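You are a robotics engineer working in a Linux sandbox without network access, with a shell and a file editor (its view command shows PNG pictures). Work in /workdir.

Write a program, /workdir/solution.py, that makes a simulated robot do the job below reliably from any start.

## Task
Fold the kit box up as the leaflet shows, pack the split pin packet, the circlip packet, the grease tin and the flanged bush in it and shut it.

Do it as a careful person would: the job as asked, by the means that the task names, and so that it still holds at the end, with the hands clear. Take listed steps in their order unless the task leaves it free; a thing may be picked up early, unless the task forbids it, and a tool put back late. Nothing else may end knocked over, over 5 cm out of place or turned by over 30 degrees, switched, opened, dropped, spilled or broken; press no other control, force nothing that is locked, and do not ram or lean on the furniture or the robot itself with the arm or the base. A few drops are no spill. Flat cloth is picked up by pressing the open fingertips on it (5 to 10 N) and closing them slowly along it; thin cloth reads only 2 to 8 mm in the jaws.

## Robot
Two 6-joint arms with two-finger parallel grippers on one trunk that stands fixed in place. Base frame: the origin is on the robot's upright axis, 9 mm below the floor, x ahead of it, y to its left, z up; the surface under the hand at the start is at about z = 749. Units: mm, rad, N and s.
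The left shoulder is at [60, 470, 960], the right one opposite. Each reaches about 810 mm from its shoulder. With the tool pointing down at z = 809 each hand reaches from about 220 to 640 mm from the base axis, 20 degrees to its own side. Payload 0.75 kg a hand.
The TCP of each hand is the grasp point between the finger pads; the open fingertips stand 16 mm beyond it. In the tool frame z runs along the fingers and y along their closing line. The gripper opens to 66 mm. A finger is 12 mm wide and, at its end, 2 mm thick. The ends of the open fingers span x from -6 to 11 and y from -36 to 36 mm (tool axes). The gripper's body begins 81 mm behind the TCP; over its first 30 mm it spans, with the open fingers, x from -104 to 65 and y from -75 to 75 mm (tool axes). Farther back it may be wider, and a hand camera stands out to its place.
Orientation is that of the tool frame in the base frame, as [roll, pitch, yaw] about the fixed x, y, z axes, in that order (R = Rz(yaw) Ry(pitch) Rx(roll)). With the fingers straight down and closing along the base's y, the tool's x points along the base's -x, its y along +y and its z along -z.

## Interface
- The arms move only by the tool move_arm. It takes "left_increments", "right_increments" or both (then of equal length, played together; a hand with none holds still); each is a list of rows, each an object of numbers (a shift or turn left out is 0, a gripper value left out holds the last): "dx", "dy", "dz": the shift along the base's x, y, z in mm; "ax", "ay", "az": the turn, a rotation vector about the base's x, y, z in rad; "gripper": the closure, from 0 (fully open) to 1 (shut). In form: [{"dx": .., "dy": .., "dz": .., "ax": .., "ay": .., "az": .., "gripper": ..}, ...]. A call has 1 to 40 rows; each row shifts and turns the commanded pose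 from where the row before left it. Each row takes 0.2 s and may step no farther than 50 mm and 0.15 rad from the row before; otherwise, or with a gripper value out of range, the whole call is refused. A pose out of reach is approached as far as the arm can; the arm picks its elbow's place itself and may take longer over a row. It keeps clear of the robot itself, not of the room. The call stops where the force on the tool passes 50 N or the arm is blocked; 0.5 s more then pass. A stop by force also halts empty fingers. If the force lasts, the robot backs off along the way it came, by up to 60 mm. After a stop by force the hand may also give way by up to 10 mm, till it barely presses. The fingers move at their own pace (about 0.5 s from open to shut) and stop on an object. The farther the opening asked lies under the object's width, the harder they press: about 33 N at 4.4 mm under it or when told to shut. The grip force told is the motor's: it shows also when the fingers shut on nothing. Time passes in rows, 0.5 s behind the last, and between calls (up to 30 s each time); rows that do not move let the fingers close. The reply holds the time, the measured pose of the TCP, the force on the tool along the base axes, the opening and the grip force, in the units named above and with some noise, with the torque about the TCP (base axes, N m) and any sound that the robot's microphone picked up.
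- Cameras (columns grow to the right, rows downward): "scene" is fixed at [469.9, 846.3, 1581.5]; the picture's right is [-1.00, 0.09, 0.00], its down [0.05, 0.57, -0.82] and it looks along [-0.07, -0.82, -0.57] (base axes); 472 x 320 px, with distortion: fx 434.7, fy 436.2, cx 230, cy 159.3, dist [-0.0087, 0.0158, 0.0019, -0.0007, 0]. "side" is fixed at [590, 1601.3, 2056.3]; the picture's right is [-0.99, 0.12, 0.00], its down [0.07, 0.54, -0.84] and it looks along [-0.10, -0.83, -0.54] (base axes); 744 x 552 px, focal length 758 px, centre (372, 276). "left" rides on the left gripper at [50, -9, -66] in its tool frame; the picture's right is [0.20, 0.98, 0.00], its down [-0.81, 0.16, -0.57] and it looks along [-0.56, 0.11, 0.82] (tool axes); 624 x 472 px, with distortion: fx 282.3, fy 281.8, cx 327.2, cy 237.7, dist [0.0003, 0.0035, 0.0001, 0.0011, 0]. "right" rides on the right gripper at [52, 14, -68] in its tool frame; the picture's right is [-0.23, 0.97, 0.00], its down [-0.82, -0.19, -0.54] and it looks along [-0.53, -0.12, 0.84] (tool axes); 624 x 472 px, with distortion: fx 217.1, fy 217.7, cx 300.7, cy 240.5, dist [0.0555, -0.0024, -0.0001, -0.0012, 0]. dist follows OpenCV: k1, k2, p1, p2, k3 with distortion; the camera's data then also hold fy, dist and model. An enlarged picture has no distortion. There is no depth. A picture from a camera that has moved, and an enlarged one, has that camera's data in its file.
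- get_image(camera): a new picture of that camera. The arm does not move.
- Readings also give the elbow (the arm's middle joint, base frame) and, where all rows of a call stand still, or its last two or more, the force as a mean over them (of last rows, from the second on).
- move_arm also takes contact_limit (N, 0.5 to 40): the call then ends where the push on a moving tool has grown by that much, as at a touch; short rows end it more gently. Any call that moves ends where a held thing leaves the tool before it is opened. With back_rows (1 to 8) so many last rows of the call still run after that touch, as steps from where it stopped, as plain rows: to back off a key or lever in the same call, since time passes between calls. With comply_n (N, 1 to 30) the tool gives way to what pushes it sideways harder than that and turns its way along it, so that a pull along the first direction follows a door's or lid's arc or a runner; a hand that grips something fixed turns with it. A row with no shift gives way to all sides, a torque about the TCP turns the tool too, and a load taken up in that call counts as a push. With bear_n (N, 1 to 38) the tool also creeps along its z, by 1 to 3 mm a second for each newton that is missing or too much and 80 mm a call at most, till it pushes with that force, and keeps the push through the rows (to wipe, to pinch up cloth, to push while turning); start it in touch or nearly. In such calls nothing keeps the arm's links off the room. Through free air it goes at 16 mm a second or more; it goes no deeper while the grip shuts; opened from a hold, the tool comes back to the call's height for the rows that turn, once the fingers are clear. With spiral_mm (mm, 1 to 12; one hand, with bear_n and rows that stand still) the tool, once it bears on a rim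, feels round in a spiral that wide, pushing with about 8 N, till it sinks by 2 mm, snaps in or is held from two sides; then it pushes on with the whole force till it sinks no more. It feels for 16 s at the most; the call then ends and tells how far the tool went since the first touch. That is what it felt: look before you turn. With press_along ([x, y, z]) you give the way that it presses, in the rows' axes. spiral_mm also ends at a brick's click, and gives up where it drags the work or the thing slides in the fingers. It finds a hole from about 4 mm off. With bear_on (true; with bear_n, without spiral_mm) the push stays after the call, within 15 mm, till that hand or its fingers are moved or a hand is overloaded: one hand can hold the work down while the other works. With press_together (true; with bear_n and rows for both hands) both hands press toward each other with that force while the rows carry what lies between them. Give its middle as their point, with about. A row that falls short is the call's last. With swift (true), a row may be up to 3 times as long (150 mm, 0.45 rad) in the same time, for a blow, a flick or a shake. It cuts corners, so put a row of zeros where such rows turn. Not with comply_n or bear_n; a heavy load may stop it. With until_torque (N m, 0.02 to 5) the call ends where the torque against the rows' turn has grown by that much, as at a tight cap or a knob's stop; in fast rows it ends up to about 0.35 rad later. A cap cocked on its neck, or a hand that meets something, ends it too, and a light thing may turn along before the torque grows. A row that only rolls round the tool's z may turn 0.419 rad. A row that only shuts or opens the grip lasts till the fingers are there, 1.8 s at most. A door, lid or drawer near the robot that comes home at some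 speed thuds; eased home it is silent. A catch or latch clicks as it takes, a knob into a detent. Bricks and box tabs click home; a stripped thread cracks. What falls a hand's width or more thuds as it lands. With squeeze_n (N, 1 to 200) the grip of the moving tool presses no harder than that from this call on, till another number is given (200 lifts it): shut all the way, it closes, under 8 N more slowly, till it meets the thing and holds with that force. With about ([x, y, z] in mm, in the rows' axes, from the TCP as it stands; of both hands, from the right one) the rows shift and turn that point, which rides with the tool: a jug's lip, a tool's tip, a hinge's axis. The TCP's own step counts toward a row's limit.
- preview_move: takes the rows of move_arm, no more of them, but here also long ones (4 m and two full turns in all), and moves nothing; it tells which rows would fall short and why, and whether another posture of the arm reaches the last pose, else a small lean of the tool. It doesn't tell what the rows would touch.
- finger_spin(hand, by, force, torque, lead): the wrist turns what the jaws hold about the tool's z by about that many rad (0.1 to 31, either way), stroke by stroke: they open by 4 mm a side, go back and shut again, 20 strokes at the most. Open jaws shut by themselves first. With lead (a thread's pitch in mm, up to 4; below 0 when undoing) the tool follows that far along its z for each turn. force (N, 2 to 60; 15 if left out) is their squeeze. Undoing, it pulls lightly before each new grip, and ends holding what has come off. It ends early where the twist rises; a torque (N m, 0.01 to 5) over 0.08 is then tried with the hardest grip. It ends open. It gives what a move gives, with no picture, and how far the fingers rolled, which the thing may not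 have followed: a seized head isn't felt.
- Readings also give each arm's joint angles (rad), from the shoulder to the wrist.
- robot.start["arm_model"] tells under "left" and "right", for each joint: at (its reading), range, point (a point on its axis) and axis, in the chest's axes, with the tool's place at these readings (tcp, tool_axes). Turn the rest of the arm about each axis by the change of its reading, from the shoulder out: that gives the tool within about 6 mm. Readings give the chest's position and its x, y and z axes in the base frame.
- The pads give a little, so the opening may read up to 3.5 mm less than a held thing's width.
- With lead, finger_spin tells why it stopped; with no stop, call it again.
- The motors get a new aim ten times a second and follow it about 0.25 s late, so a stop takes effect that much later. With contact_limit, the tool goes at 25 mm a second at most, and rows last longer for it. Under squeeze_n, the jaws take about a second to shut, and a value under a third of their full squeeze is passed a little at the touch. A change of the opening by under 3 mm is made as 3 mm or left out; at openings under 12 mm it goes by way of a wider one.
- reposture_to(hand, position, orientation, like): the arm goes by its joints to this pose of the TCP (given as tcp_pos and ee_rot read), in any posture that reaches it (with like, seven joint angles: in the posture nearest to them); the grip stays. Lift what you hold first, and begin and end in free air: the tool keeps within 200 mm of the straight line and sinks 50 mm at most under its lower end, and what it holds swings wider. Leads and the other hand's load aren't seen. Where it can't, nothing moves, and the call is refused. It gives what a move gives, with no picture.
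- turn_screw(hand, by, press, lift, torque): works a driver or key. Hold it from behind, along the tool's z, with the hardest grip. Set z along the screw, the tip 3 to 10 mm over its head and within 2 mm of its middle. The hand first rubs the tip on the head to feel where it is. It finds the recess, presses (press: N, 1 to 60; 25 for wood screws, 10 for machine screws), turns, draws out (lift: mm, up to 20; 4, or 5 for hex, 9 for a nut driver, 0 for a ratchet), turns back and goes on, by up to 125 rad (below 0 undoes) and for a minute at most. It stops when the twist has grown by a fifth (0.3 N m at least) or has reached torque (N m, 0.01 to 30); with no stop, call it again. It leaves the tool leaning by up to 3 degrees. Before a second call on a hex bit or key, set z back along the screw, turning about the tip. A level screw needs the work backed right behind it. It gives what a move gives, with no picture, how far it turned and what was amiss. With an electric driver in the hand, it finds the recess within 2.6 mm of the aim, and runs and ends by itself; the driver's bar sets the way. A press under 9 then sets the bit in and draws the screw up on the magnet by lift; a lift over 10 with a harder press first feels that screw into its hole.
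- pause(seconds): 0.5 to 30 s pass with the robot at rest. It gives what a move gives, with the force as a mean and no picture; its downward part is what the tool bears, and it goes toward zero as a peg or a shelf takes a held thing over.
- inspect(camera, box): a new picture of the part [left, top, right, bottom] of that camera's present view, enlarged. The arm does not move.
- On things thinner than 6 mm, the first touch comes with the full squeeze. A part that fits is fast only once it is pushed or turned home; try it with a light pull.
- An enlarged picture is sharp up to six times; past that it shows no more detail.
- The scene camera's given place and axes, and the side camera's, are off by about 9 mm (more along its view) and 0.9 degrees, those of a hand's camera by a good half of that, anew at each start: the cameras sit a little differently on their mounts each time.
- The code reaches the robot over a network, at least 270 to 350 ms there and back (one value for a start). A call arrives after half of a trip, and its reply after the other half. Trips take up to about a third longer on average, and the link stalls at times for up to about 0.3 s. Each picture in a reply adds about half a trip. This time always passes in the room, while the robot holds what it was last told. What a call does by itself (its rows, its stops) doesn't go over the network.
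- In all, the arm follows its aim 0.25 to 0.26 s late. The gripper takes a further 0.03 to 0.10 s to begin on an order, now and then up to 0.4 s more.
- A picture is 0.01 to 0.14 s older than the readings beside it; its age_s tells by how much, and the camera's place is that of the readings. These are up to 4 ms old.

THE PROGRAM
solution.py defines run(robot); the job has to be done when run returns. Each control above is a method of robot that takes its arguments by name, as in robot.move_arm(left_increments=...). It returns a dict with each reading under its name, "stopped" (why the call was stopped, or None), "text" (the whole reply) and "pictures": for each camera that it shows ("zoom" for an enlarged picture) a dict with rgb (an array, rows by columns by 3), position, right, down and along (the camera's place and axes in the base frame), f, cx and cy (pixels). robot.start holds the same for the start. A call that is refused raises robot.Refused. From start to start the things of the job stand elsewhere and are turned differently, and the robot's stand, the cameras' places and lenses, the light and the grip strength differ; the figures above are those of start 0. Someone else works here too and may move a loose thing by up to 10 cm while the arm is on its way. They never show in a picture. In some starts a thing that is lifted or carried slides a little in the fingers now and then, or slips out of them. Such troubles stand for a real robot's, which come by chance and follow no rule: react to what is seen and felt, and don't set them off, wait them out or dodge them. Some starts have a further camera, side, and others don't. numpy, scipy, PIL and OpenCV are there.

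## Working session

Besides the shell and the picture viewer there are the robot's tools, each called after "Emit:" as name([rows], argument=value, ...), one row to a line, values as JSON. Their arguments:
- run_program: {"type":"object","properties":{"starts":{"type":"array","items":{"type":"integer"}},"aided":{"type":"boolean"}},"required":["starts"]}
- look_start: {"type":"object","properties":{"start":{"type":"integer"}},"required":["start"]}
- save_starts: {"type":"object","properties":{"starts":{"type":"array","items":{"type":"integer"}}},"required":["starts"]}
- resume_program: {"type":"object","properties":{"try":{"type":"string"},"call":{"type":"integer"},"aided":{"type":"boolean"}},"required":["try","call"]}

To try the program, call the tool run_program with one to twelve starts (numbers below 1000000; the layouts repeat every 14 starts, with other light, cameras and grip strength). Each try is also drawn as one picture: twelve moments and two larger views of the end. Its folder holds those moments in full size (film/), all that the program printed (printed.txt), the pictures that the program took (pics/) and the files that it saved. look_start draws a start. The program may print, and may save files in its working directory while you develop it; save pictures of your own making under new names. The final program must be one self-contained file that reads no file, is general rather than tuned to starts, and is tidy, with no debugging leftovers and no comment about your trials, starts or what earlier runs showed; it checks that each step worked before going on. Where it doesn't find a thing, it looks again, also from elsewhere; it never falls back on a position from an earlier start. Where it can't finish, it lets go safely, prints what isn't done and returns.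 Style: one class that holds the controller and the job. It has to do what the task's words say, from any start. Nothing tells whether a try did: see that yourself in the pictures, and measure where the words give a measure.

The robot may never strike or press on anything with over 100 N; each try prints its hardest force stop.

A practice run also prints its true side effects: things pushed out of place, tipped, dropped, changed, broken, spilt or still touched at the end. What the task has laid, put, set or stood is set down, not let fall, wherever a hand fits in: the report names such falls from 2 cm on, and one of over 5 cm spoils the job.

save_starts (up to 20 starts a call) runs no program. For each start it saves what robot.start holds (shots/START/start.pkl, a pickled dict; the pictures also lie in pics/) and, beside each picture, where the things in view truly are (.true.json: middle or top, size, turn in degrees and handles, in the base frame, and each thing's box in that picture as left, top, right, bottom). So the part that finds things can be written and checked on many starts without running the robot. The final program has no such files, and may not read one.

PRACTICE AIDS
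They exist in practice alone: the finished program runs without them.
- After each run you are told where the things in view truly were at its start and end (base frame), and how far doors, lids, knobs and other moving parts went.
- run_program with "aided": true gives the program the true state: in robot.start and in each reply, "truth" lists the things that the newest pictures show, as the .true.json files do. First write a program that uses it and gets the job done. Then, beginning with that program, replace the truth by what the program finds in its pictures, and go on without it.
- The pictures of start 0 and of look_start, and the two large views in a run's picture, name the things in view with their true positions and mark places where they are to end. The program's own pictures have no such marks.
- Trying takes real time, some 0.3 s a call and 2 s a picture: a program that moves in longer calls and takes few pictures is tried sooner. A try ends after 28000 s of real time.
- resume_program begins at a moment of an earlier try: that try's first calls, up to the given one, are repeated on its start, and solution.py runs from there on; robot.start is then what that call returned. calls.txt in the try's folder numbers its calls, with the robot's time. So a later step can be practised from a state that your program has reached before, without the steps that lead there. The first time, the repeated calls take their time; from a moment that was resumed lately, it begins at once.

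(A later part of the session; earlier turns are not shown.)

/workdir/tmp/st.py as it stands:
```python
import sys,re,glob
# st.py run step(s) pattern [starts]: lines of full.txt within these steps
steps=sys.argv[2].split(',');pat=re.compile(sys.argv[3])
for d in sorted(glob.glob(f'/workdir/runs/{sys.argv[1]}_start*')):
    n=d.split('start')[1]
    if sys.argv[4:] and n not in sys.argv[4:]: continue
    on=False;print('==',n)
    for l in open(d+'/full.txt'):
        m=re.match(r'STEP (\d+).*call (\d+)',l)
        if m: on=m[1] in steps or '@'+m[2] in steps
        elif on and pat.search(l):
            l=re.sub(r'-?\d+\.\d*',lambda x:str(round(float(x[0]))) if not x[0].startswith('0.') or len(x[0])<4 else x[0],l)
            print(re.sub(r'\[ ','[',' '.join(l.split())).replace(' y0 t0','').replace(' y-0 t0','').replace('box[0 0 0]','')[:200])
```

```bash
cd /workdir; sed -n 860,1290p dev/job.py
```

```text
        boxes = np.array([pose(rz(rad(yaw)), (x, y, self.box[2, 3])) for x in range(230, 460, 12)
                          for y in range(-380, 0, 12) for yaw in range(-170, -84, 5)])
        cost = self.shortfall(boxes, wishes) + self.apart(boxes, self.box) / 25 + 60 * stuck * (self.apart(boxes, self.box) < 50)
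        cost += sum(.25 * .75 ** k * np.minimum(self.shortfall(boxes, step[2]), 40) for k, step in enumerate(steps[1:5]))
        boxes, cost = boxes[cost < cost.min() + 110], cost[cost < cost.min() + 110]
        cost += self.crowding(boxes, 18) ** 2 / 8
        boxes, cost = boxes[cost.argsort()[:400]], np.sort(cost)[:400]
        cost += 3 * np.max([self.crowding(np.array([blend(self.box, box, share) for box in boxes]), 0) for share in (.3, .6)], 0)
        cost += np.random.default_rng(0).uniform(0, 4 * self.attempt, len(cost))
        least = cost.min()
        for count in range(20):
            box, loss = boxes[cost.argmin()], (cost.min() - least) / 8
            if best[0] > 6 - loss - count / 2 or np.isinf(loss):
                break
            room = self.rehearse(action, box)
            self.tried.append((round(cost.min()), round(max(room, -99))))  # dev
            best = max(best, (min(room, 8) - loss, box), key=lambda entry: entry[0])
            cost[self.apart(boxes, box) < 20] = np.inf
        return best[1]

    @staticmethod
    def apart(boxes, box):
        return norm((boxes - box)[..., :2, 3], axis=-1) + 150 * norm((boxes - box)[..., :2, 0], axis=-1)

    def relocate(self, target):
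        for _ in range(4):
            gap = self.apart(self.box, target)
            if gap < 12:
                return
            self.note('move to', target[:2, 3], round(deg(heading(target))), self.tried)
            self.clear(LEFT)
            if max(self.fold['side', 1], self.fold['side', -1], self.fold['wing', 1]) > 60:
                self.carry(target)
            else:
                self.shift(target)
                if self.apart(self.box, target) > max(.6 * gap, 25):
                    self.fold_wing(('wing', 1))

    def map_things(self, tray=True):
        """The points that the hands keep clear of."""
        self.things = put(self.leaflet, [LEAFLET * [x, up, up] for x in np.linspace(-1, 1, 19) for up in np.linspace(0, 1, 14)])
        if tray:
            filled = np.r_[border(TRAY, 10)[0] + 9 * EZ, lattice([(-84, 84), (-102, 102), (18, 18)], 21)]
            self.things = np.r_[self.things, put(self.tray, filled)]

    def survey(self):
        """Calibrates the arms and the cameras on the flat blank, and finds the tray and the leaflet."""
        shots, zero, mount = [self.shoot(hand) for hand in HANDS], dict(self.zero), dict(self.mount)
        self.swing(LEFT, self.rest[LEFT])
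        for left in (2, 1, 0):
            try:
                self.find_blank()
                self.take_stock(shots + self.calibrate())
                break
            except RuntimeError as error:
                if not left:
                    raise
                print(f'survey: {error}')
                self.zero, self.mount = dict(zero), dict(mount)
                shots = list(self.look_round())
        self.find_rests()
        for camera in list(self.fixed):
            shot = self.shoot(camera, put(self.box, (0, 50, 0)), 240)
            if self.align(shot, .04):
                self.fixed[camera] = shot['pose']
            else:
                print('no fit', camera)  # dev
                del self.fixed[camera]

    def look_round(self):
        for hand, side in HANDS.items():
            for waist in (1, .6, .2):
                self.swing(hand, np.array([side * waist, -.2, 1.5, 0, 1.75, 0]))
                yield self.shoot(hand)
            self.swing(hand, self.rest[hand])

    def find_rests(self):
        """Turns each resting arm out of the fixed cameras' view of the box."""
        marks, eyes = put(self.box, lattice([(-150, 150), (-170, 290), (0, 0)], 60)), [eye[:3, 3] for eye in self.fixed.values()]
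        for hand, side in HANDS.items():
            options = []
            for waist in np.linspace(self.rest[hand][0], -.25 * side, 4):
                q = np.r_[waist, self.rest[hand][1:]]
                cloud = self.arm_cloud(hand, q)[:, None]
                hidden = sum((norm(np.cross(cloud - eye, unit(marks - eye)), axis=2).min(0) < 40).mean() for eye in eyes)
                if not options or self.room(hand, q, OPEN, self.things, ())[0] > 30:
                    options.append((hidden + .05 * len(options), q))
            self.rest[hand] = min(options, key=lambda option: option[0])[1]
            self.swing(hand, self.rest[hand])

    def take_stock(self, shots):
        for shot in shots:
            shot['pose'] = self.tip_at(shot['name'], shot['q']) @ inv(TIP) @ self.mount[shot['name']]
        taken = [(put(self.box, (0, y, 0)), 185) for y in (-100, 0, 100, 200)]
        self.leaflet, self.tray = self.find_leaflet(shots), self.find_tray(shots, self.box, 550, taken)
        if self.leaflet is None or self.tray is None:
            raise RuntimeError('the tray or the leaflet is not to be seen')
        self.edge = pose(rz(heading(self.box + self.tray + self.leaflet)), put(self.box, (0, -178, 0)))
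        self.parts, self.packed = [], {}
        self.map_things()

    # ------------------------------------------------------------------ packing

    def parts_on(self, where, shot):
        """The parts that a picture shows in the box, on the tray, or on the tray and the bench round it."""
        ground, outside = raised(self.tray, TRAY_FLOOR), (np.abs(GRID) - TRAY)[..., :2].max(2)
        zones = [outside < 2]
        if where == 'box':
            ground, zones = raised(self.box, CARD), [(np.abs(GRID - 3 * EY) < (99, 65, 1)).all(2)]
        elif where == 'bench':
            card = cv2.resize(cv2.dilate(self.shadow(shot, self.fold).astype('u1'), disc(1)), shot['free'].shape[::-1])
            shot, zones = dict(shot, free=shot['free'] * (1 - card)), [outside < 9, outside > -7]
        parts = [dict(part, where=where) for part in self.find_parts(shot, ground, zones)]
        return [part for part in parts if part['frame'][0, 3] > 190 and self.margins(part['frame'][None], np.zeros((1, 3)))['leaflet'] > 10]

    def hover(self, hand, place, distance, view=0):
        """A picture of a place from above; the views differ in how the hand is turned."""
        def path(lean, roll):
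            return [pose(self.pointing(hand, place, lean, 0, roll), place) @ pose(place=(distance / 6, 0, -distance))]
        self.clear(OTHER[hand])
        options = ranked(costs(range(0, 41, 5), .2), costs(range(-90, 91, 30), .06, (0, 60, -60)[view % 3]))
        self.reach(hand, path(*self.choose(hand, path, options))[0], OPEN, 0)
        return self.shoot(hand)

    @staticmethod
    def near(part, others, gap=15):
        return [other for other in others if norm((other['frame'] - part['frame'])[:2, 3]) < gap]

    def nearest(self, place):
        return min(HANDS, key=lambda hand: norm(place - self.shoulder[hand]))

    def scan(self):
        """Finds the parts that are still to be packed: on the tray, on the bench or astray in the box."""
        place, missing = self.tray[:3, 3], len(SLOTS) - len(self.packed)
        shot = self.hover(self.nearest(place), place, 290, self.attempt)
        self.log('scan', [shot])
        tray = self.find_tray([shot], self.tray, 300)
        self.tray = self.tray if tray is None else tray
        parts = sorted(self.parts_on('tray', shot), key=lambda part: (not part['round'], norm(part['frame'][:2, 3])))
        if len(parts) < missing:
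            between = .6 * place + .4 * self.box[:3, 3]
            astray = [part for part in self.parts_on('bench', self.hover(self.nearest(between), between, 290, self.attempt))
                      + self.parts_on('bench', shot) if not self.near(part, parts, 25)]
            parts += sorted(astray, key=lambda part: norm(part['frame'][:3, 3] - between))[:1]
            inside = self.parts_on('box', self.hover(RIGHT, self.box[:3, 3], 220, self.attempt))
            parts[:0] = [part for part in inside if len(inside) > len(self.packed) and not self.near(part, self.packed_parts())]
        self.parts = parts[:missing]
        if not parts:
            raise RuntimeError('no part is to be seen')
        self.note('scan', round(self.share, 2), [(part['frame'][:2, 3].round(), part['sides'].round(), part['round'], part['where']) for part in self.parts])

    def packed_parts(self):
        return [dict(part, frame=self.box @ part['frame']) for part in self.packed.values()]

    @staticmethod
    def part_cloud(part):
        ring = border(part['sides'] / 2, 4)[0]
        return put(part['frame'], (unit(ring) * part['sides'][1] / 2 if part['round'] else ring) + PART_HEIGHT * EZ)

    def ferry(self, part, hands):
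        """The hand, and its poses, that best take a part from where it lies to a free place in the box."""
        others = [self.part_cloud(other) for other in self.parts[1:] + self.packed_parts()]
        card, plans, spare = np.concatenate([self.card_cloud(), *others]), [], self.spare
        free = [slot for slot in range(len(SLOTS)) if slot not in self.packed]
        free = [slot for slot in free if (slot < 2) == part['round']] or free
        places = {(slot, shift): abs(shift) / 9 + slot % 2 * (6 if slot < 2 else 0)
                  for slot in free for shift in ((0,) if slot < 2 else (0, 9, 18, -9))}

        def opening(skew):
            return min((part['sides'][0] + 12) / np.cos(rad(skew)) + abs(skew) / 6, OPEN)

        def take(twist, skew, tilt, lean):
            tip = part['frame'] @ pose(rz(rad(twist + skew))) @ held((0, 0, 0), tilt, 1, lean)
            ends = put(inv(self.tray) @ tip, [(x, y * opening(skew), 0) for x in (-6, 6) for y in (-.5, .5)])
            outside = (np.abs(ends) - TRAY)[:, :2].max(1)
            ground = np.where((-11 < outside) & (outside < 20), 11, TRAY_FLOOR)
            tip = raised(tip, max((ground + 2 - ends[:, 2]).max(), 5))
            return [tip, backed(tip, 90), raised(tip, 70)]

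        def leave(place, twist, tilt, lean):
            spot = np.r_[SLOTS[place[0]], CARD] + place[1] * EY
            tip = self.box @ pose(rz(rad(twist)), spot) @ held((0, 0, 7 + abs(tilt) / 4), tilt, 1, lean)
            return [tip, raised(tip, 70)]
        twists, skews = (range(0, 360, 30), (0,)) if part['round'] else ((0, 180), (-12, 0, 12))
        grips = ranked(costs(twists), costs(skews, .3), costs(range(-15, 16, 5), .6), costs(range(-40, 41, 5), .2))
        grips = [(cost, grip) for cost, grip in grips
                 if take(*grip)[0][2, 3] - self.box[2, 3] + .38 * abs(grip[2]) - .07 * abs(grip[3]) < TRAY_FLOOR + PART_HEIGHT - 1]
        for hand in hands:
            self.spare, rigid = 18, self.arm_cloud(OTHER[hand], self.rest[OTHER[hand]])
            try:
                _, skew, tilt, lean = first = self.choose(hand, take, grips, opening(0), rigid, card)
                turns = (0, -15, 15, -30, 30, -45, 45) if part['round'] else (0, -6, 6)
                options = ranked(places, {half + twist + skew / 4: abs(twist) / turns[-1] for half in (0, 180) for twist in turns},
                                 costs(range(tilt - 10, tilt + 11, 5), .5, tilt), costs(range(lean - 20, lean + 21, 5), .3, lean))
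                last = self.choose(hand, leave, options, opening(0) - 4, rigid, card, 0)
            except RuntimeError:
                continue
            start, end = take(*first)[0], leave(*last)[0]
            low = put(end @ inv(start) @ part['frame'], border(part['sides'] / 2, 10)[0])[:, 2].min() - self.box[2, 3] - CARD
            plans.append((self.spare - np.abs(first[1:]) @ (.3, .6, .2), self.spare, hand, start, raised(end, -low), opening(skew), skew, last[0][0]))
        if not plans:
            raise RuntimeError('no hand can take the part to the box')
        _, least, *plan = max(plans, key=lambda plan: plan[0])
        self.spare = min(spare, least)
        return plan

    def holds(self, hand):
        return self.now[hand + '_gripper_width'] > 10

    def grasp(self, hand, part, take, width, skew):
        """Shuts the fingers on a part; one that is caught askew is turned where it lies and taken anew."""
        self.reach(hand, raised(take, 25), width, 0)
        self.move(hand, take, speed=30, free=False)
        self.move(hand, width=0, free=False)
        self.wait(1)
        self.tell('grip', hand)
        caught = self.now[hand + '_gripper_width']
        if skew and caught > part['sides'][0] + 3.5:
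            angle = np.sign(skew) * min(2.6 * (caught + 2 - part['sides'][0]), 28)
            self.move(hand, pose(rz(rad(angle)) @ take[:3, :3], take[:3, 3]), speed=20, free=False)
            if self.now[hand + '_gripper_width'] > caught - 4:
                self.move(hand, width=width, free=False)
            self.move(hand, take, speed=20, free=False)
            self.move(hand, width=0, free=False)
            self.wait(1)
            self.tell('grip', hand)

    def transfer(self, hand, take, leave):
        """Lays a part down at a pose given in the box; if the hand does not get down there, it brings the part back."""
        for target in (self.box @ leave, take):
            if self.holds(hand):
                self.move(hand, raised(self.wanted(hand), 30), speed=50, push=(0, 0, 0), free=False)
            if self.holds(hand):
                self.reach(hand, raised(target, 55), 0, 15)
            if self.holds(hand) and target is not take:
                self.look()
                target = self.box @ leave
                self.move(hand, raised(target, 50))
            if not self.holds(hand):
                raise RuntimeError('the part is not in the fingers')
            self.move(hand, target, speed=25, push=-2 * EZ)
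            self.tell('laid', hand)
            if (self.tip(hand) - target)[2, 3] < 12:
                break
        self.move(hand, width=self.now[hand + '_gripper_width'] + 8, push=(0, 0, 0), free=False)
        self.move(hand, raised(target, 75), speed=60)
        if target is take:
            raise RuntimeError('the part did not go into the box')

    def draw_near(self, part):
        """Drags a part by its top toward the nearer hand."""
        start = put(part['frame'], (0, 0, PART_HEIGHT + 3))
        hand = self.nearest(start)
        end = start + 110 * unit((self.shoulder[hand] - start) * [1, 1, 0])
        if part['where'] == 'tray':
            end = put(self.tray, np.clip(put(inv(self.tray), end), np.r_[50 - TRAY[:2], 0], np.r_[TRAY[:2] - 50, 50]))

        def path(lean, roll):
            tips = [pose(self.pointing(hand, start, lean, 0, roll), place) for place in (start, end)]
            return [*tips, raised(tips[0], 50)]
        self.clear(OTHER[hand])
        tips = path(*self.choose(hand, path, ranked(costs(range(0, 61, 10), .1), costs((0, 180))), 20, card=self.card_cloud()))
        self.press(hand, tips[0], 20, 4)
        self.move(hand, tips[1], speed=40)
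        self.tell('drawn', hand)
        self.lift(hand)

    def topple(self, hand, part):
        """Tips a part that stands on edge over till it falls flat."""
        def path(twist, side, lean):
            edge = part['frame'] @ pose(rz(rad(twist))) @ pose(place=9 * side * EX)
            tips = [edge @ pose(ry(rad(side * tilt))) @ held((-9 * side, 0, 28), 0, 1, lean) for tilt in (0, 20, 40)]
            return [*tips, backed(tips[-1], 60), raised(tips[0], 50)]
        tips = path(*self.choose(hand, path, ranked(costs((0, 180)), FLIPS, costs(range(-40, 41, 10), .2)), 40, card=self.card_cloud()))
        self.squeeze = 8
        self.reach(hand, tips[0], 50)
        self.move(hand, width=0, free=False)
        self.move(hand, *tips[1:3], speed=25, free=False)
        self.move(hand, width=28, free=False)
        self.move(hand, tips[3], speed=40)

    def pack(self):
        part = self.parts[0]
        if part['where'] == 'box' and self.attempt > 2:
            return self.count_in(part, min(set(range(len(SLOTS))) - set(self.packed),
                                           key=lambda slot: norm(put(self.box, (*SLOTS[slot], 0)) - part['frame'][:3, 3])))
        self.map_things(tray=False)
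        try:
            hand, take, *_ = self.ferry(part, HANDS)
        except RuntimeError:
            if self.dry or part['where'] == 'box':
                raise
            self.parts = []
            return self.draw_near(part)
        if self.dry:
            return
        self.clear(OTHER[hand])
        self.squeeze = 12 if part['round'] else 9
        self.reach(hand, backed(take, 90), OPEN, 0)
        shot = self.shoot(hand)
        self.log('near', [shot])
        near = self.near(part, self.parts_on(part['where'], shot), 25)
        if not near and self.attempt < 2:
            raise RuntimeError('the part is not where it was')
        near = near or [part]
        if near[0]['whole'] and near[0]['sides'][0] < 26 and self.attempt < 4:
            self.parts = []
            return self.topple(hand, near[0])
        if near[0]['whole']:
            part = dict(near[0], round=part['round'], frame=pose(part['frame'][:3, :3], near[0]['frame'][:3, 3]) if part['round'] else near[0]['frame'])
        self.note('part', part['frame'][:2, 3], part['sides'], near[0]['whole'])
        hand, take, leave, width, skew, slot = self.ferry(part, [hand])
        self.grasp(hand, part, take, width, skew)
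        leave = inv(self.box) @ leave
        self.transfer(hand, take, leave)
        self.move(hand, width=OPEN)
        shot, part = self.shoot(hand), dict(part, frame=self.box @ leave @ inv(take) @ part['frame'])
        self.log('laid', [shot])
        near = self.near(part, self.parts_on('box', shot), 20) or self.near(part, self.parts_on('box', self.hover(RIGHT, self.box[:3, 3], 220)), 20)
        if not near:
            raise RuntimeError('the part is not seen in the box')
        self.note('seen', put(inv(self.box), near[0]['frame'][:3, 3]), near[0]['sides'])
        self.count_in(dict(part, frame=near[0]['frame']), slot)

    def count_in(self, part, slot):
        self.packed, self.parts = {**self.packed, slot: dict(part, frame=inv(self.box) @ part['frame'])}, self.parts[1:]

    # ------------------------------------------------------------------ the whole job

    def let_go(self):
        """Frees the hands, last the one that holds the box down."""
        for hand in sorted(HANDS, key=self.pressing):
            width = min(self.now[hand + '_gripper_width'] + (15 if self.fast or hand == LEFT else OPEN), OPEN)
            for way in (backed(raised(self.tip(hand), 25), 35), raised(self.tip(hand), 50)):
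                try:
                    self.move(hand, self.tip(hand), push=(0, 0, 0), free=False)
                    self.move(hand, raised(self.wanted(hand), 5), width=width, free=False)
                    self.move(hand, way, speed=40)
                    break
                except (RuntimeError, self.robot.Refused) as error:
                    print(f'letting go: {error}')

    def review(self, view=0):
        """Takes the hands away and sees anew how the box stands."""
        self.let_go()
        self.parts = []
        self.map_things()
        with contextlib.suppress(RuntimeError):
            self.look()
        for hand in HANDS:
            self.clear(hand)
        shots = self.glance() + [self.hover(RIGHT, put(self.box, (0, 60, 30)), 240, view)]
        self.refit(shots)
        self.check_lock()

    def work(self):
        """Goes on with the first step that is not done, and returns the names of those left."""
        steps, tries, upsets = self.steps(), [], 0
        while True:
            try:
                if upsets:
                    self.review(upsets - 1)
                left = [step for step in steps if not step[3]()]
                if not left or tries.count(left[0][0]) == 8:
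                    return [step[0] for step in left]
                name, action = left[0][:2]
                self.attempt, upsets = tries.count(name), 0
                tries.append(name)
                self.begin(steps.index(left[0]), name)
                if action is type(self).pack and not self.parts:
                    self.scan()
                self.relocate(self.best_place(left))
                action(self)
                self.map_things()
            except (RuntimeError, ValueError, self.robot.Refused) as error:
                print(f'{tries[-1]}: {error}')
                upsets += 1
                if upsets > 3:
                    return [step[0] for step in steps if not step[3]()]

    def run(self):
        left = ['find the box, the tray and the leaflet']
        try:
            self.survey()
            left = self.work()
            if left:
                self.let_go()
            for hand in HANDS:
                self.clear(hand)
        except (RuntimeError, self.robot.Refused) as error:
            print(error)
        print('Not done: ' + ', '.join(left) if left else 'The box is folded, packed and shut.')

    def steps(self):
        """The job: for each step its name, its action, where it wants the box, and its check."""
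        def panel(name, action, angle, *wishes):
            return (f"fold the {'right' if name[1] > 0 else 'left'} {name[0]}", lambda job: action(job, name), wishes,
                    lambda: self.fold[name] > angle and (name[0] != 'side' or name in self.squared))
        kind = type(self)
        return [
            panel(('side', 1), kind.fold_side, 68, ('platform', 150, 10, 225), ('platform', 146, -128, 190), (RIGHT, 0, 0, -500)),
            panel(('side', -1), kind.fold_side, 68, (RIGHT, -150, 0, -565), ('tray', -150, 0, 40), ('platform', 110, -128, 190)),
            panel(('back ear', 1), kind.fold_ear, 62, ('platform', 110, 68, 280), ('platform', -80, -100, 280), (LEFT, -80, -100, -650)),
            panel(('back ear', -1), kind.fold_ear, 62, (RIGHT, -110, 68, -530), ('platform', -80, -100, 290), (LEFT, -80, -100, -650)),
            panel(('front ear', 1), kind.fold_ear, 62, ('platform', 110, -68, 272), (LEFT, -80, -100, -670)),
            panel(('front ear', -1), kind.fold_ear, 62, (RIGHT, -110, -68, -530), ('platform', -40, -160, 280), (LEFT, -80, -160, -650)),
            ('crease the front wall', kind.start_front,
             [('platform', 96, -165, 194), ('platform', -120, -200, 280), ('edge', 0, -175, 0), (RIGHT, 0, -145, -565), (LEFT, -85, -150, -675)],
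             lambda: sum(self.fold[name] for name in FRONT) > 24),
            ('lock the front wall', kind.fold_front,
             [('platform', 96, -165, 198), ('platform', -120, -200, 245), (LEFT, -80, 0, -750), (RIGHT, 40, -70, -540)],
             lambda: 'front' in self.fast),
            panel(('wing', 1), kind.fold_wing, 87, ('platform', 138, 200, 260), (RIGHT, 0, 200, -440), ('leaflet', 138, 200, 70)),
            panel(('wing', -1), kind.fold_wing, 87, (RIGHT, -138, 200, -560), ('tray', -138, 200, 40), ('leaflet', -138, 200, 70)),
            ('raise the back wall', kind.raise_back,
             [(RIGHT, 0, 294, -560), ('leaflet', 0, 294, 70), (LEFT, -100, 0, -690), (LEFT, -400, 0, -740)],
             lambda: self.fold['back'] + self.fold['lid'] > 33),
            *[(f'pack part {count} of 4', kind.pack, [(LEFT, 0, 0, -670)] * (norm(self.tray[:2, 3] - self.shoulder[RIGHT][:2]) > 640).item(),
               lambda count=count: len(self.packed) >= count) for count in (1, 2, 3, 4)],
            ('shut the lid', kind.shut, [(LEFT, -55, -63, -680), ('platform', -55, -180, 230), (RIGHT, 0, 200, -520)],
             lambda: self.fold['back'] + self.fold['lid'] > 174)]
```

```bash
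cd /workdir; python tmp/st.py 100 11,14 . 224 | cut -c1-220 | head -120; tail -30 runs/100_start224/printed.txt | cut -c1-250
```

```text
== 224
choose l (10, 0) 18
scan 0.59 [(array([418, 28]), array([39, 42]), True, 'tray'), (array([493, 47]), array([50, 51]), True, 'tray'), (array([509, -73]), array([45, 54]), False, 'tray'), (array([563, -18]), array([38, 64]
choose l (60, 0, 0, 10) 18
choose l ((1, 0), 180, 0, 20) card 7
choose r (30, 0, 0, -20) limits 16
choose r ((0, 0), 0, 0, -20) 18
part [419 24] [41 41] True
choose r (30, 0, 0, -20) limits 17
choose r ((0, 0), 0, 0, -20) 18
[550] grip: box[1 0 0] Rbe=86 | r [-190 -60 7 ] e[1 0 -2] F[0 0 2] w42 g9
slip stop 4
pack part 1 of 4: the part is not in the fingers
[561] look 0.58: 
choose r (0, 0) 18
[572] review: box[1 1 0]
choose l (15, 60) 18
scan 0.45 [(array([416, 26]), array([41, 42]), True, 'tray'), (array([493, 48]), array([51, 51]), True, 'tray'), (array([508, -72]), array([45, 53]), False, 'tray'), (array([562, -17]), array([39, 65]
choose l (240, 0, 0, -10) 18
choose l ((1, 0), 0, 0, -15) limits 6
choose r (30, 0, 0, -20) limits 17
choose r ((0, 0), -15, 0, -20) 18
part [420 24] [40 41 ] True
choose r (30, 0, 0, -20) limits 17
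choose r ((0, 0), -15, 0, -20) 18
[594] grip: box[1 1 0] | r [-190 -59 8] e[1 1 -1] F[0 0 5] w41 g10
slip stop 4
pack part 1 of 4: the part is not in the fingers
[605] look 0.57:  y1 t0
choose r (0, 0) 18
[617] review: 
choose l (15, -60) 18
scan 0.59 [(array([418, 28]), array([39, 40]), True, 'tray'), (array([492, 47]), array([50, 50]), True, 'tray'), (array([508, -73]), array([44, 52]), False, 'tray'), (array([561, -19]), array([40, 64]
choose l (330, 0, 0, 10) 18
choose l ((1, 0), 180, 0, 20) card 7
choose r (300, 0, 0, -20) limits 16
choose r ((0, 0), 0, 0, -20) 18
part [419 24] [41 41] True
choose r (300, 0, 0, -20) limits 17
choose r ((0, 0), 0, 0, -20) 18
[638] grip:  | r [-190 -60 6] e[1 0 -2] F[3 0 2] w42 g10
slip stop 4
pack part 1 of 4: the part is not in the fingers
[653] look 0.54: box[1 0 0]
choose r (0, 0) 18
[665] review: box[1 1 0]
choose l (10, 0) 18
choose r (0, 0) 18
choose r (0, 0) 18
scan 0.55 [(array([345, -156]), array([35, 37]), True, 'box'), (array([493, 48]), array([51, 51]), True, 'tray'), (array([508, -73]), array([45, 54]), False, 'tray'), (array([563, -17]), array([38, 64
choose l (180, 0, 0, -40) limits 7
choose l ((2, 9), 0, 0, -35) card 2
{'limits': 714}
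part [562 -17] [39 64] True
choose l (180, 0, 0, -40) limits 6
choose l ((2, 9), 0, 0, -40) card 1
[740] grip: box[1 0 0] | l [-275 63 11] e[0 1 1] F[0 -3 1] w38 g8
[748] look 0.57: box[1 0 0]
[750] laid: box[1 0 0] | l [-51 22 26] e[3 8 17 ] F[-1 -5 11] w38 g10
[755] laid: box[1 0 0] | l [-275 61 10] e[0 -1 0] F[1 -6 4] w38 g8
pack part 4 of 4: the part did not go into the box
[767] look 0.56: 
choose r (0, 0) 18
[783] review: box[1 0 0]
choose l (15, 60) 18
scan 0.51 [(array([561, -17]), array([39, 65]), False, 'tray')]
choose l (180, 0, 0, -40) limits 7
choose l ((2, 18), 0, 0, -40) card 1
choose r (0, -12, -15, -30) limits -3
choose r ((2, -9), 177, -15, -20) card 3
part [560 -17] [39 64] True
choose l (180, 0, 0, -40) limits 7
choose l ((2, 18), 0, 0, -40) card 1
[800] grip: box[1 0 0] | l [-275 61 11] e[0 2 2] F[0 -4 2] w38 g8
[810] look 0.58: box[1 0 0]
[812] laid: box[1 0 0] | l [-52 31 25] e[2 8 16] F[-1 -5 12] w39 g10
[817] laid: box[1 0 0] | l [-275 59 10] e[-1 -1 0] F[1 -7 5] w38 g9
pack part 4 of 4: the part did not go into the box
[829] look 0.58: box[1 0 0]
choose r (0, 0) 18
[839] review: box[1 0 0]
choose l (15, -60) 18
scan 0.59 [(array([558, -15]), array([39, 64]), False, 'tray')]
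choose l (180, 0, 0, -40) limits 8
choose l ((2, 9), 0, 0, -40) card 1
choose r (180, -12, 15, 30) limits -1
choose r ((2, 18), -3, 15, 30) card 6
part [559 -14] [39 64] True
choose l (180, 0, 0, -40) limits 7
choose l ((2, 9), 0, 0, -40) card 1
[856] grip: box[1 0 0] | l [-274 59 10] e[1 2 1] F[0 -3 0] w38 g6
[864] look 0.59: box[1 0 0]
[866] laid: box[1 0 0] | l [-54 15 11] e[0 1 2] F[-1 -4 5] w38 g7
seen [-54 14 3 ] [45 65]
pack part 1 of 4: the part is not in the fingers
pack part 4 of 4: the part did not go into the box
pack part 4 of 4: the part did not go into the box
DONE {'Rbe': 89, 'back': 87, 'Rw': 96, 'lid': 92, 'Rs': 90, 'Lbe': 89, 'Rfe': 90, 'top': 93, 'Lw': 100, 'flap': 87}
```

```bash
cd /workdir; cat dev/dbg.py; ls runs/100_start224 | head -100
```

```text
"""Development helpers: state snapshots for resume_program, truth printing."""
import pickle,numpy as np,cv2,os,glob
from core import *
np.set_printoptions(suppress=True,linewidth=200,precision=1)
NAMES={'front wall':'front','wall top':'top','inner wall':'inner','back wall':'back','lid':'lid','lid flap':'flap'}
for w,s in HANDS.items():
    NAMES.update({w+' side':('side',s),w+' front ear':('front ear',s),w+' back ear':('back ear',s),w+' lid wing':('wing',s)})
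def short(k): return k if isinstance(k,str) else 'LR'[k[1]>0]+''.join(w[0] for w in k[0].split())
class Spy:
    def __init__(s,robot): s.r=robot;s.start=robot.start;s.Refused=robot.Refused;s.n=0;s.last=robot.start;s.trace=[]
    def __getattr__(s,name):
        def f(**k):
            s.n+=1;s.last=getattr(s.r,name)(**k)
            s.trace.append((s.n,name,{a:b for a,b in s.last.items() if a!='pictures'}))
            for a in s.last['text'].splitlines():
                if any(w in a.lower() for w in('sound','hear','micro','click','thud')): print('  SOUND',s.n,a[:200])
            return s.last
        return f
class Dbg:
    def truth(s): return {t['name']:t for t in s.robot.last.get('truth',[])}
    def true_fold(s): return {NAMES[n[8:]]:t['now'] for n,t in s.truth().items() if n[8:] in NAMES}
    def true_box(s):
        b=s.truth().get('kit box');return None if b is None else pose(rz(rad(b['yaw'])),np.array(b['centre'])-[0,0,1.5])
    def note(s,*a):
        if not s.dry or s.__dict__.get('loud'): print('  ',*a)
    def tell(s,tag,*hands):
        if s.dry: return
        o=f'[{s.robot.n}] {tag}:';b=s.truth().get('kit box')
        if b: d=inv(s.box)@s.__dict__.get("off",np.eye(4))@s.true_box();o+=' box%s y%.0f t%s'%(d[:3,3].round().astype(int),deg(np.arctan2(d[1,0],d[0,0])),b['tilt'])
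        old=s.__dict__.setdefault('told',{});new={k:v for k,v in s.true_fold().items() if abs(v-old.get(k,0))>1.5};old.update(new)
        o+=' '+' '.join(f'{short(k)}={v:.0f}' for k,v in sorted(new.items(),key=lambda x:short(x[0])))
        for h in hands: o+=f" | {h[0]} {put(inv(s.box),s.tip(h)[:3,3])} e{s.box[:3,:3].T@(s.tip(h)-s.wanted(h))[:3,3]} F{(s.box[:3,:3].T@s.now[h+'_force']).round().astype(int)} w{s.now[h+'_gripper_width']:.0f} g{s.now[h+'_grasp_force']:.0f}"
        print(' '.join(o.split()),flush=True)
    def mark(s,name):
        if s.dry: return
        pickle.dump(({k:v for k,v in s.__dict__.items() if k!='robot'},s.robot.n),open(f'state_{name}.pkl','wb'));print('MARK',name,s.robot.n,flush=True)
    @classmethod
    def restore(cls,robot,run,name):
        s=cls.__new__(cls);d,n=pickle.load(open(f'/workdir/runs/{run}/state_{name}.pkl','rb'));s.__dict__.update(d);s.robot=Spy(robot);s.robot.n=n;s.__dict__.pop('last',0);return s
    @classmethod
    def find(cls,robot,*runs):
        best=None
        for f in sum([glob.glob(f'/workdir/runs/{r}_start*/state_*.pkl') for r in runs],[]):
            if f.split('/')[-2].split('start')[1]!=os.getcwd().split('start')[-1] and 'start' in os.getcwd(): continue
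            now=pickle.load(open(f,'rb'))[0]['now'];e=abs(now['t']-robot.start['t'])/5+sum(norm(np.subtract(now[h+'_tcp_pos'],robot.start[h+'_tcp_pos'])) for h in HANDS)
            if best is None or e<best[0]: best=e,f
        print('  from',best);return cls.restore(robot,best[1].split('/')[-2],best[1].split('state_')[1][:-4])
    def snap(s,tag,cam='scene',at=(0,0,30),r=130):
        if s.dry: return
        sh=s.shoot(cam) if cam in HANDS else s.shoot(cam,put(s.box,at),r);cv2.imwrite(f'v{s.robot.n:03d}_{tag}.png',sh['rgb'][...,::-1]);return sh
    def at(s,p,z=(0,0,-1),y=(1,0,0)):
        z=unit(z);x=unit(np.cross(y,z));return s.box@pose(np.c_[x,np.cross(z,x),z],p)
    def to(s,h,T,width=None):
        q=s.joints_for(h,T,None);print('  q',h,np.round(q,2).tolist());s.swing(h,q,width)
    def play(s,tracks,free=True):
        super().play(tracks,free)
        if s.dry: return
        with open('lag.pkl','ab') as f:
            for h in tracks:
                q=s.joints(h);ax,pt,T=s.chain(h,q);J=np.cross(ax,(T@TIP)[:3,3]-pt)*1e-3
                pickle.dump(dict(n=s.robot.n,h=h,q=q,e=q-s.solve(h,s.aim[h],q)-s.lag_terms(h,q,0*q)@s.lag[h],d=s.drift[h].copy(),t=J@s.now[h+'_force'],p=s.push[h]),f)
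    def upright(s,h,p,bend=.6):
        P=put(s.box,p);d=s.box[:3,:3].T@unit((s.shoulder[h]-P)*[1,1,0])
        for a in range(0,80,3):
            z=lean(a,d)
            if s.joints_for(h,s.at(p,z,np.cross(d,EZ)),None)[2]>bend: return z,np.cross(d,EZ)
def guarded(f):
    def run(robot):
        import sys
        out=sys.stdout;sys.stdout=open('full.txt','w')
        inner(robot)
        sys.stdout.close();sys.stdout=out
        print(''.join([l[:160] for l in open('full.txt') if not l.startswith((' ','[','MARK','STEP','blank','calib'))][-4:]))
    def inner(robot):
        try: f(robot)
        except Exception as e:
            import traceback;print('ERROR',repr(e),[(x.name,x.lineno) for x in traceback.extract_tb(e.__traceback__)][1:])
    return run
def lean(a,d=(1,0,0)): return -np.cos(rad(a))*EZ-np.sin(rad(a))*unit(d)
from job import *
class X(Dbg,Job):
    trust=True
    def log(s,tag,shots,**k):
        S=[{**{a:b for a,b in x.items() if a not in('tan','hue','light','rgb','free')},'png':cv2.imencode('.png',np.dstack([x['rgb'],x['free'].astype('u1')]))[1]} for x in shots]
        pickle.dump(dict(shots=S,box=s.box,fold=dict(s.fold),tray=s.tray,things=s.truth(),off=s.__dict__.get('off'),**k),open(f'log_{s.robot.n:04d}_{tag}.pkl','wb'))
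    def shoot(s,*a,**k):
        sh=super().shoot(*a,**k);s.__dict__.setdefault('T',{}).update(s.truth());return sh
    def fine_box(s,T):
        F={NAMES[n[8:]]:t['now'] for n,t in T.items() if n[8:] in NAMES};fr=s.frames({**s.fold,**F});A=[];B=[]
        if 'kit box' in T: A.append((0,0));B.append(T['kit box']['centre'][:2])
        for n,t in T.items():
            k=NAMES.get(n[8:]);p=k
            while p and p!='floor' and p in F: p=PANELS[p][0]
            if k and p=='floor': A.append(put(fr[PANELS[k][0]],(*PANELS[k][1],1.5))[:2]);B.append(t['pivot'][:2])
        if len(A)<3: return None,F
        A=np.array(A)@[1,1j];B=np.array(B)@[1,1j];a=np.angle(((B-B.mean())*np.conj(A-A.mean())).sum());c=B.mean()-A.mean()*np.exp(1j*a)
        return pose(rz(a),(c.real,c.imag,s.box[2,3])),F
    def true_box(s):
        b=s.truth().get('kit box');return None if b is None else pose(rz(rad(b['yaw'])),(*b['centre'][:2],s.box[2,3]+b['centre'][2]-s.__dict__.setdefault('z0',b['centre'][2])))
    def anchor(s): s.off=s.box@inv(s.fine_box(s.T)[0]);s.true_box()
    def look(s,expect=(),place=None):
        s.fold.update(expect)
        if place is not None: s.box=place
        if s.dry: return
        shots=s.glance();B,F=s.fine_box(s.T);B=None if B is None else s.off@B
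        s.log('look',shots,expect=dict(expect),B=B,F=F)
        share=s.fit(shots,list(expect));s.judge('look %.2f'%share,B,F)
        if share<.12: raise RuntimeError('the box is not where it should be')
    def glance(s): s.T={};return super().glance()
    def refit(s,shots):
        B,F=s.fine_box(s.T);B=None if B is None else s.off@B
        s.log('review',shots,expect={},B=B,F=F);super().refit(shots);s.judge('review',B,F)
    def judge(s,o,B,F):
        if B is not None:
            d=inv(B)@s.box
            if s.apart(B,s.box)>5:
                o+=' BADPOSE %s %.1f'%(d[:2,3],deg(heading(d)))
                if not s.trust: s.box=B
        for k,v in F.items():
            if abs(v-s.fold[k])>6 and k not in s.fast:
                o+=' BAD %s %.0f/%.0f'%(short(k),s.fold[k],v)
                if not s.trust: s.fold[k]=v
        s.robot.last=dict(s.robot.last,truth=list(s.T.values()));s.tell(o)
    def begin(s,k,name):
        print('STEP',k,name,'t=%.0f'%s.now['t'],'call',s.robot.n,flush=True)
        pickle.dump(({k:v for k,v in s.__dict__.items() if k!='robot'},s.robot.n),open(f'state_{s.robot.n}.pkl','wb'))
        if k>=s.__dict__.get('last',99) or s.attempt>=s.__dict__.get('most',9): raise SystemError('enough')
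    def go(s):
        left=s.work()
        if left: print('FAILED',left[0]);return
        for h in HANDS: s.clear(h)
        s.mark('end');s.look();print('DONE',{short(k):round(v) for k,v in s.true_fold().items()})
R,L='right','left'
calls.txt
film
film.png
full.txt
lag.pkl
log_0077_look.pkl
log_0088_look.pkl
log_0104_look.pkl
log_0118_look.pkl
log_0129_look.pkl
log_0138_look.pkl
log_0157_look.pkl
log_0171_look.pkl
log_0184_look.pkl
log_0200_look.pkl
log_0213_look.pkl
log_0225_look.pkl
log_0235_look.pkl
log_0255_look.pkl
log_0267_look.pkl
log_0288_look.pkl
log_0305_look.pkl
log_0325_look.pkl
log_0358_look.pkl
log_0380_look.pkl
log_0388_look.pkl
log_0397_look.pkl
log_0420_look.pkl
log_0435_look.pkl
log_0451_look.pkl
log_0465_look.pkl
log_0478_look.pkl
log_0501_look.pkl
log_0529_look.pkl
log_0534_scan.pkl
log_0542_near.pkl
log_0561_look.pkl
log_0572_review.pkl
log_0579_scan.pkl
log_0586_near.pkl
log_0605_look.pkl
log_0617_review.pkl
log_0622_scan.pkl
log_0630_near.pkl
log_0653_look.pkl
log_0665_review.pkl
log_0671_scan.pkl
log_0686_near.pkl
log_0699_look.pkl
log_0705_laid.pkl
log_0708_near.pkl
log_0721_look.pkl
log_0727_laid.pkl
log_0734_near.pkl
log_0748_look.pkl
log_0767_look.pkl
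log_0783_review.pkl
log_0792_scan.pkl
log_0795_near.pkl
log_0810_look.pkl
log_0829_look.pkl
log_0839_review.pkl
log_0847_scan.pkl
log_0851_near.pkl
log_0864_look.pkl
log_0870_laid.pkl
log_0885_look.pkl
log_0924_look.pkl
log_0936_review.pkl
log_0941_look.pkl
pics
printed.txt
solution.py
state_184.pkl
state_225.pkl
state_255.pkl
state_267.pkl
state_288.pkl
state_325.pkl
state_358.pkl
state_420.pkl
state_478.pkl
state_529.pkl
state_572.pkl
state_617.pkl
state_66.pkl
state_665.pkl
state_682.pkl
state_705.pkl
state_727.pkl
state_783.pkl
state_839.pkl
state_870.pkl
state_end.pkl
v509_b.png
v511_b.png
v513_b.png
v515_b.png
v517_b.png
v519_b.png
```

```bash
cd /workdir; sed -n '545,560p;590,602p;636,650p' runs/100_start224/calls.txt | cut -c1-330; grep -n -B3 -A2 "slip stop" runs/0[89]*_start*/full.txt runs/100_start*/full.txt | grep -E "grip|slip|not in" | cut -c1-170 | tail -90
```

```text
545 1207.2 s move_arm
546 1208.4 s move_arm
547 1209.5 s move_arm
548 1211.8 s move_arm
549 1214.1 s move_arm
550 1216.0 s pause
551 1217.6 s move_arm
552 1219.2 s move_arm
553 1220.7 s move_arm
554 1222.1 s move_arm
555 1224.8 s move_arm
556 1226.2 s move_arm
557 1227.7 s move_arm
558 1230.3 s move_arm
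559 1230.6 s inspect
560 1231.1 s inspect
590 1283.5 s move_arm
591 1284.5 s move_arm
592 1286.7 s move_arm
593 1288.9 s move_arm
594 1290.9 s pause
595 1293.5 s move_arm
596 1294.6 s move_arm
597 1296.0 s move_arm
598 1297.5 s move_arm
599 1300.1 s move_arm
600 1301.5 s move_arm
601 1303.1 s move_arm
602 1305.7 s move_arm
636 1364.0 s move_arm
637 1366.2 s move_arm
638 1368.0 s pause
639 1369.8 s move_arm
640 1374.9 s move_arm
641 1379.9 s move_arm
642 1381.9 s move_arm
643 1383.2 s move_arm
644 1384.2 s move_arm
645 1385.7 s move_arm
646 1387.2 s move_arm
647 1389.8 s move_arm
648 1391.2 s move_arm
649 1392.7 s move_arm
650 1395.4 s move_arm
runs/081_start163/full.txt-215-[705] grip: box[ 0 -1 0] y-0 t0 | l [-329.2 -20.3 9.9] e[1.2 0.6 0.5] F[ 1 -5 3] w56 g5
runs/081_start163/full.txt:216:  slip stop 5
runs/081_start163/full.txt-217-pack part 3 of 4: the part is not in the fingers
runs/081_start163/full.txt-229-[760] grip: box[-1 -1 0] y-0 t0 | l [-332.6 -17.6 13.3] e[1.3 3.2 3.9] F[ 2 -4 1] w55 g5
runs/081_start163/full.txt:230:  slip stop 4
runs/081_start163/full.txt-231-pack part 3 of 4: the part is not in the fingers
runs/081_start165/full.txt:167:  slip stop 1
runs/081_start167/full.txt:225:  slip stop 6
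runs/081_start167/full.txt:290:  slip stop 1
runs/082_start175/full.txt-232-[592] grip: box[0 0 0] y-0 t0 | r [-196.4 -94. 5.6] e[ 1.4 0.1 -2.9] F[0 0 6] w41 g12
runs/082_start175/full.txt:233:  slip stop 5
runs/082_start175/full.txt-234-pack part 2 of 4: the part is not in the fingers
runs/082_start177/full.txt:226:  slip stop 1
runs/082_start177/full.txt-315-[854] grip: box[0 0 0] y-0 t0 | l [-243.2 -92. 7.4] e[-0.5 -1.3 -1.1] F[ 2 -2 8] w39 g10
runs/082_start177/full.txt:316:  slip stop 3
runs/082_start177/full.txt-317-pack part 2 of 4: the part is not in the fingers
runs/082_start177/full.txt-342-[937] grip: box[0 0 0] y-0 t0 | l [-345.9 0.8 19.2] e[0.2 1.6 1.8] F[ 1 -4 2] w47 g7
runs/082_start177/full.txt:343:  slip stop 9
runs/082_start177/full.txt-344-pack part 3 of 4: the part is not in the fingers
runs/082_start178/full.txt:110:  slip stop 16
runs/082_start181/full.txt:147:  slip stop 5
runs/082_start189/full.txt:175:  slip stop 14
runs/082_start195/full.txt:145:  slip stop 1
runs/082_start195/full.txt:240:  slip stop 1
runs/082_start195/full.txt-241-[607] grip: box[0 0 0] y-0 t0 | r [-229.3 69.2 8.7] e[-2.4 -0.1 0.2] F[ 1 -2 -1] w32 g10
runs/084_start161/full.txt:213:  slip stop 5
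runs/084_start165/full.txt:196:  slip stop 13
runs/084_start165/full.txt:198:  slip stop 6
runs/084_start165/full.txt-303-[762] grip: box[0 0 0] y0 t0 | r [-221.7 -176.3 9.8] e[-2.3 -0.5 0.9] F[3 2 1] w43 g8
runs/084_start165/full.txt:304:  slip stop 5
runs/084_start165/full.txt-305-pack part 2 of 4: the part is not in the fingers
runs/084_start189/full.txt:162:  slip stop 5
runs/085_start161/full.txt:15:  slip stop 6
runs/085_start161/full.txt:33:  slip stop 6
runs/085_start165/full.txt-205-[556] grip: box[0 0 0] y0 t0 | r [ -75.6 -182.9 10.2] e[ 2.6 2.5 -2.8] F[1 1 8] w38 g10
runs/085_start165/full.txt:206:  slip stop 3
runs/085_start165/full.txt-207-pack part 1 of 4: the part is not in the fingers
runs/085_start165/full.txt-221-[607] grip: box[0 0 0] y0 t0 | r [ -75.8 -183.3 13.2] e[0.6 0.8 0.2] F[1 0 2] w29 g10
runs/085_start165/full.txt:222:  slip stop 13
runs/085_start165/full.txt-223-pack part 1 of 4: the part is not in the fingers
runs/085_start168/full.txt-174-[538] grip: box[-1 -1 0] y0 t0 Rbe=85 | r [-194.2 -59. 6.3] e[ 1.4 -0.2 -2.2] F[2 1 4] w42 g10
runs/085_start168/full.txt:175:  slip stop 4
runs/085_start168/full.txt-176-pack part 1 of 4: the part is not in the fingers
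runs/085_start168/full.txt-190-[596] grip: box[-1 0 0] y0 t0 | r [-195. -55.3 8.6] e[1.6 0.6 0.1] F[5 2 5] w38 g7
runs/085_start168/full.txt:191:  slip stop 3
runs/085_start171/full.txt:39:  slip stop 6
runs/085_start195/full.txt-215-[524] grip: box[ 0 -1 0] y-0 t0 lid=8 | r [-225. 8.8 8. ] e[-0.3 -0.2 -0.5] F[2 0 3] w31 g10
runs/085_start195/full.txt:216:  slip stop 4
runs/085_start195/full.txt-217-pack part 1 of 4: the part is not in the fingers
runs/085_start195/full.txt-231-[570] grip: box[-1 -1 0] y0 t0 | r [-226.2 9.2 6.7] e[ 2.1 -0.5 -1.8] F[2 0 1] w40 g10
runs/085_start195/full.txt:232:  slip stop 4
runs/085_start195/full.txt-233-pack part 1 of 4: the part is not in the fingers
runs/087_start205/full.txt:124:  slip stop 13
runs/087_start205/full.txt:169:  slip stop 11
runs/087_start205/full.txt:171:  slip stop 5
runs/087_start205/full.txt:244:  slip stop 13
runs/087_start205/full.txt-313-[786] grip: box[ 0 -2 0] y-0 t0 | r [-230. -116.7 10.7] e[-1.6 -0.3 1.8] F[0 0 0] w29 g11
runs/087_start205/full.txt:315:  slip stop 12
runs/087_start210/full.txt:125:  slip stop 1
runs/093_start203/full.txt:17:  slip stop 13
runs/094_start213/full.txt:158:  slip stop 12
runs/094_start219/full.txt-192-[581] grip: box[0 0 0] y0 t0 | l [-248.6 -89.6 6.9] e[-0.6 -1.5 -1.6] F[ 0 -2 7] w39 g10
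runs/094_start219/full.txt:193:  slip stop 4
runs/094_start219/full.txt-194-pack part 1 of 4: the part is not in the fingers
runs/094_start219/full.txt-208-[632] grip: box[-1 0 0] y0 t0 | l [-248.8 -87.5 8.4] e[ 0. -0.8 -0.1] F[ 0 -1 6] w37 g9
runs/094_start219/full.txt:209:  slip stop 3
runs/094_start219/full.txt-210-pack part 1 of 4: the part is not in the fingers
runs/094_start219/full.txt:224:  slip stop 1
runs/094_start219/full.txt-225-[681] grip: box[-1 0 0] y0 t0 | l [-252.5 -81. 11. ] e[-0.3 3.7 2.5] F[ 0 4 -2] w30 g9
runs/094_start220/full.txt:114:  slip stop 16
runs/094_start222/full.txt:241:  slip stop 6
runs/100_start224/full.txt-180-[550] grip: box[1 0 0] y0 t0 Rbe=86 | r [-189.9 -60. 7. ] e[ 1.1 0.1 -1.5] F[0 0 2] w42 g9
runs/100_start224/full.txt:181:  slip stop 4
runs/100_start224/full.txt-182-pack part 1 of 4: the part is not in the fingers
runs/100_start224/full.txt-196-[594] grip: box[1 1 0] y0 t0 | r [-190.4 -58.9 7.6] e[ 1.2 0.6 -0.9] F[0 0 5] w41 g10
runs/100_start224/full.txt:197:  slip stop 4
runs/100_start224/full.txt-198-pack part 1 of 4: the part is not in the fingers
runs/100_start224/full.txt-212-[638] grip: box[0 0 0] y0 t0 | r [-190.5 -59.6 6.1] e[ 1.1 0.4 -2.4] F[3 0 2] w42 g10
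runs/100_start224/full.txt:213:  slip stop 4
runs/100_start224/full.txt-214-pack part 1 of 4: the part is not in the fingers
runs/100_start227/full.txt-209-[526] grip: box[0 0 0] y-0 t0 | l [-105.3 -258.2 7.8] e[-0.7 -0.1 -0.7] F[ 1 -1 7] w40 g11
runs/100_start227/full.txt:210:  slip stop 3
runs/100_start227/full.txt-211-pack part 1 of 4: the part is not in the fingers
runs/100_start228/full.txt:123:  slip stop 2
runs/100_start230/full.txt:125:  slip stop 1
runs/100_start230/full.txt:205:  slip stop 1
runs/100_start230/full.txt-206-[605] grip: box[0 0 0] y-0 t0 | r [-306.7 -37.6 8.9] e[ 0.1 0.5 -0.1] F[-2 0 -1] w0 g0
runs/100_start230/full.txt-207-pack part 2 of 4: the part is not in the fingers
runs/100_start233/full.txt-197-[557] grip: box[0 1 0] y0 t0 | l [-244.8 -73.6 10. ] e[0.2 2.2 1.5] F[-1 -1 1] w37 g11
runs/100_start233/full.txt:198:  slip stop 4
```

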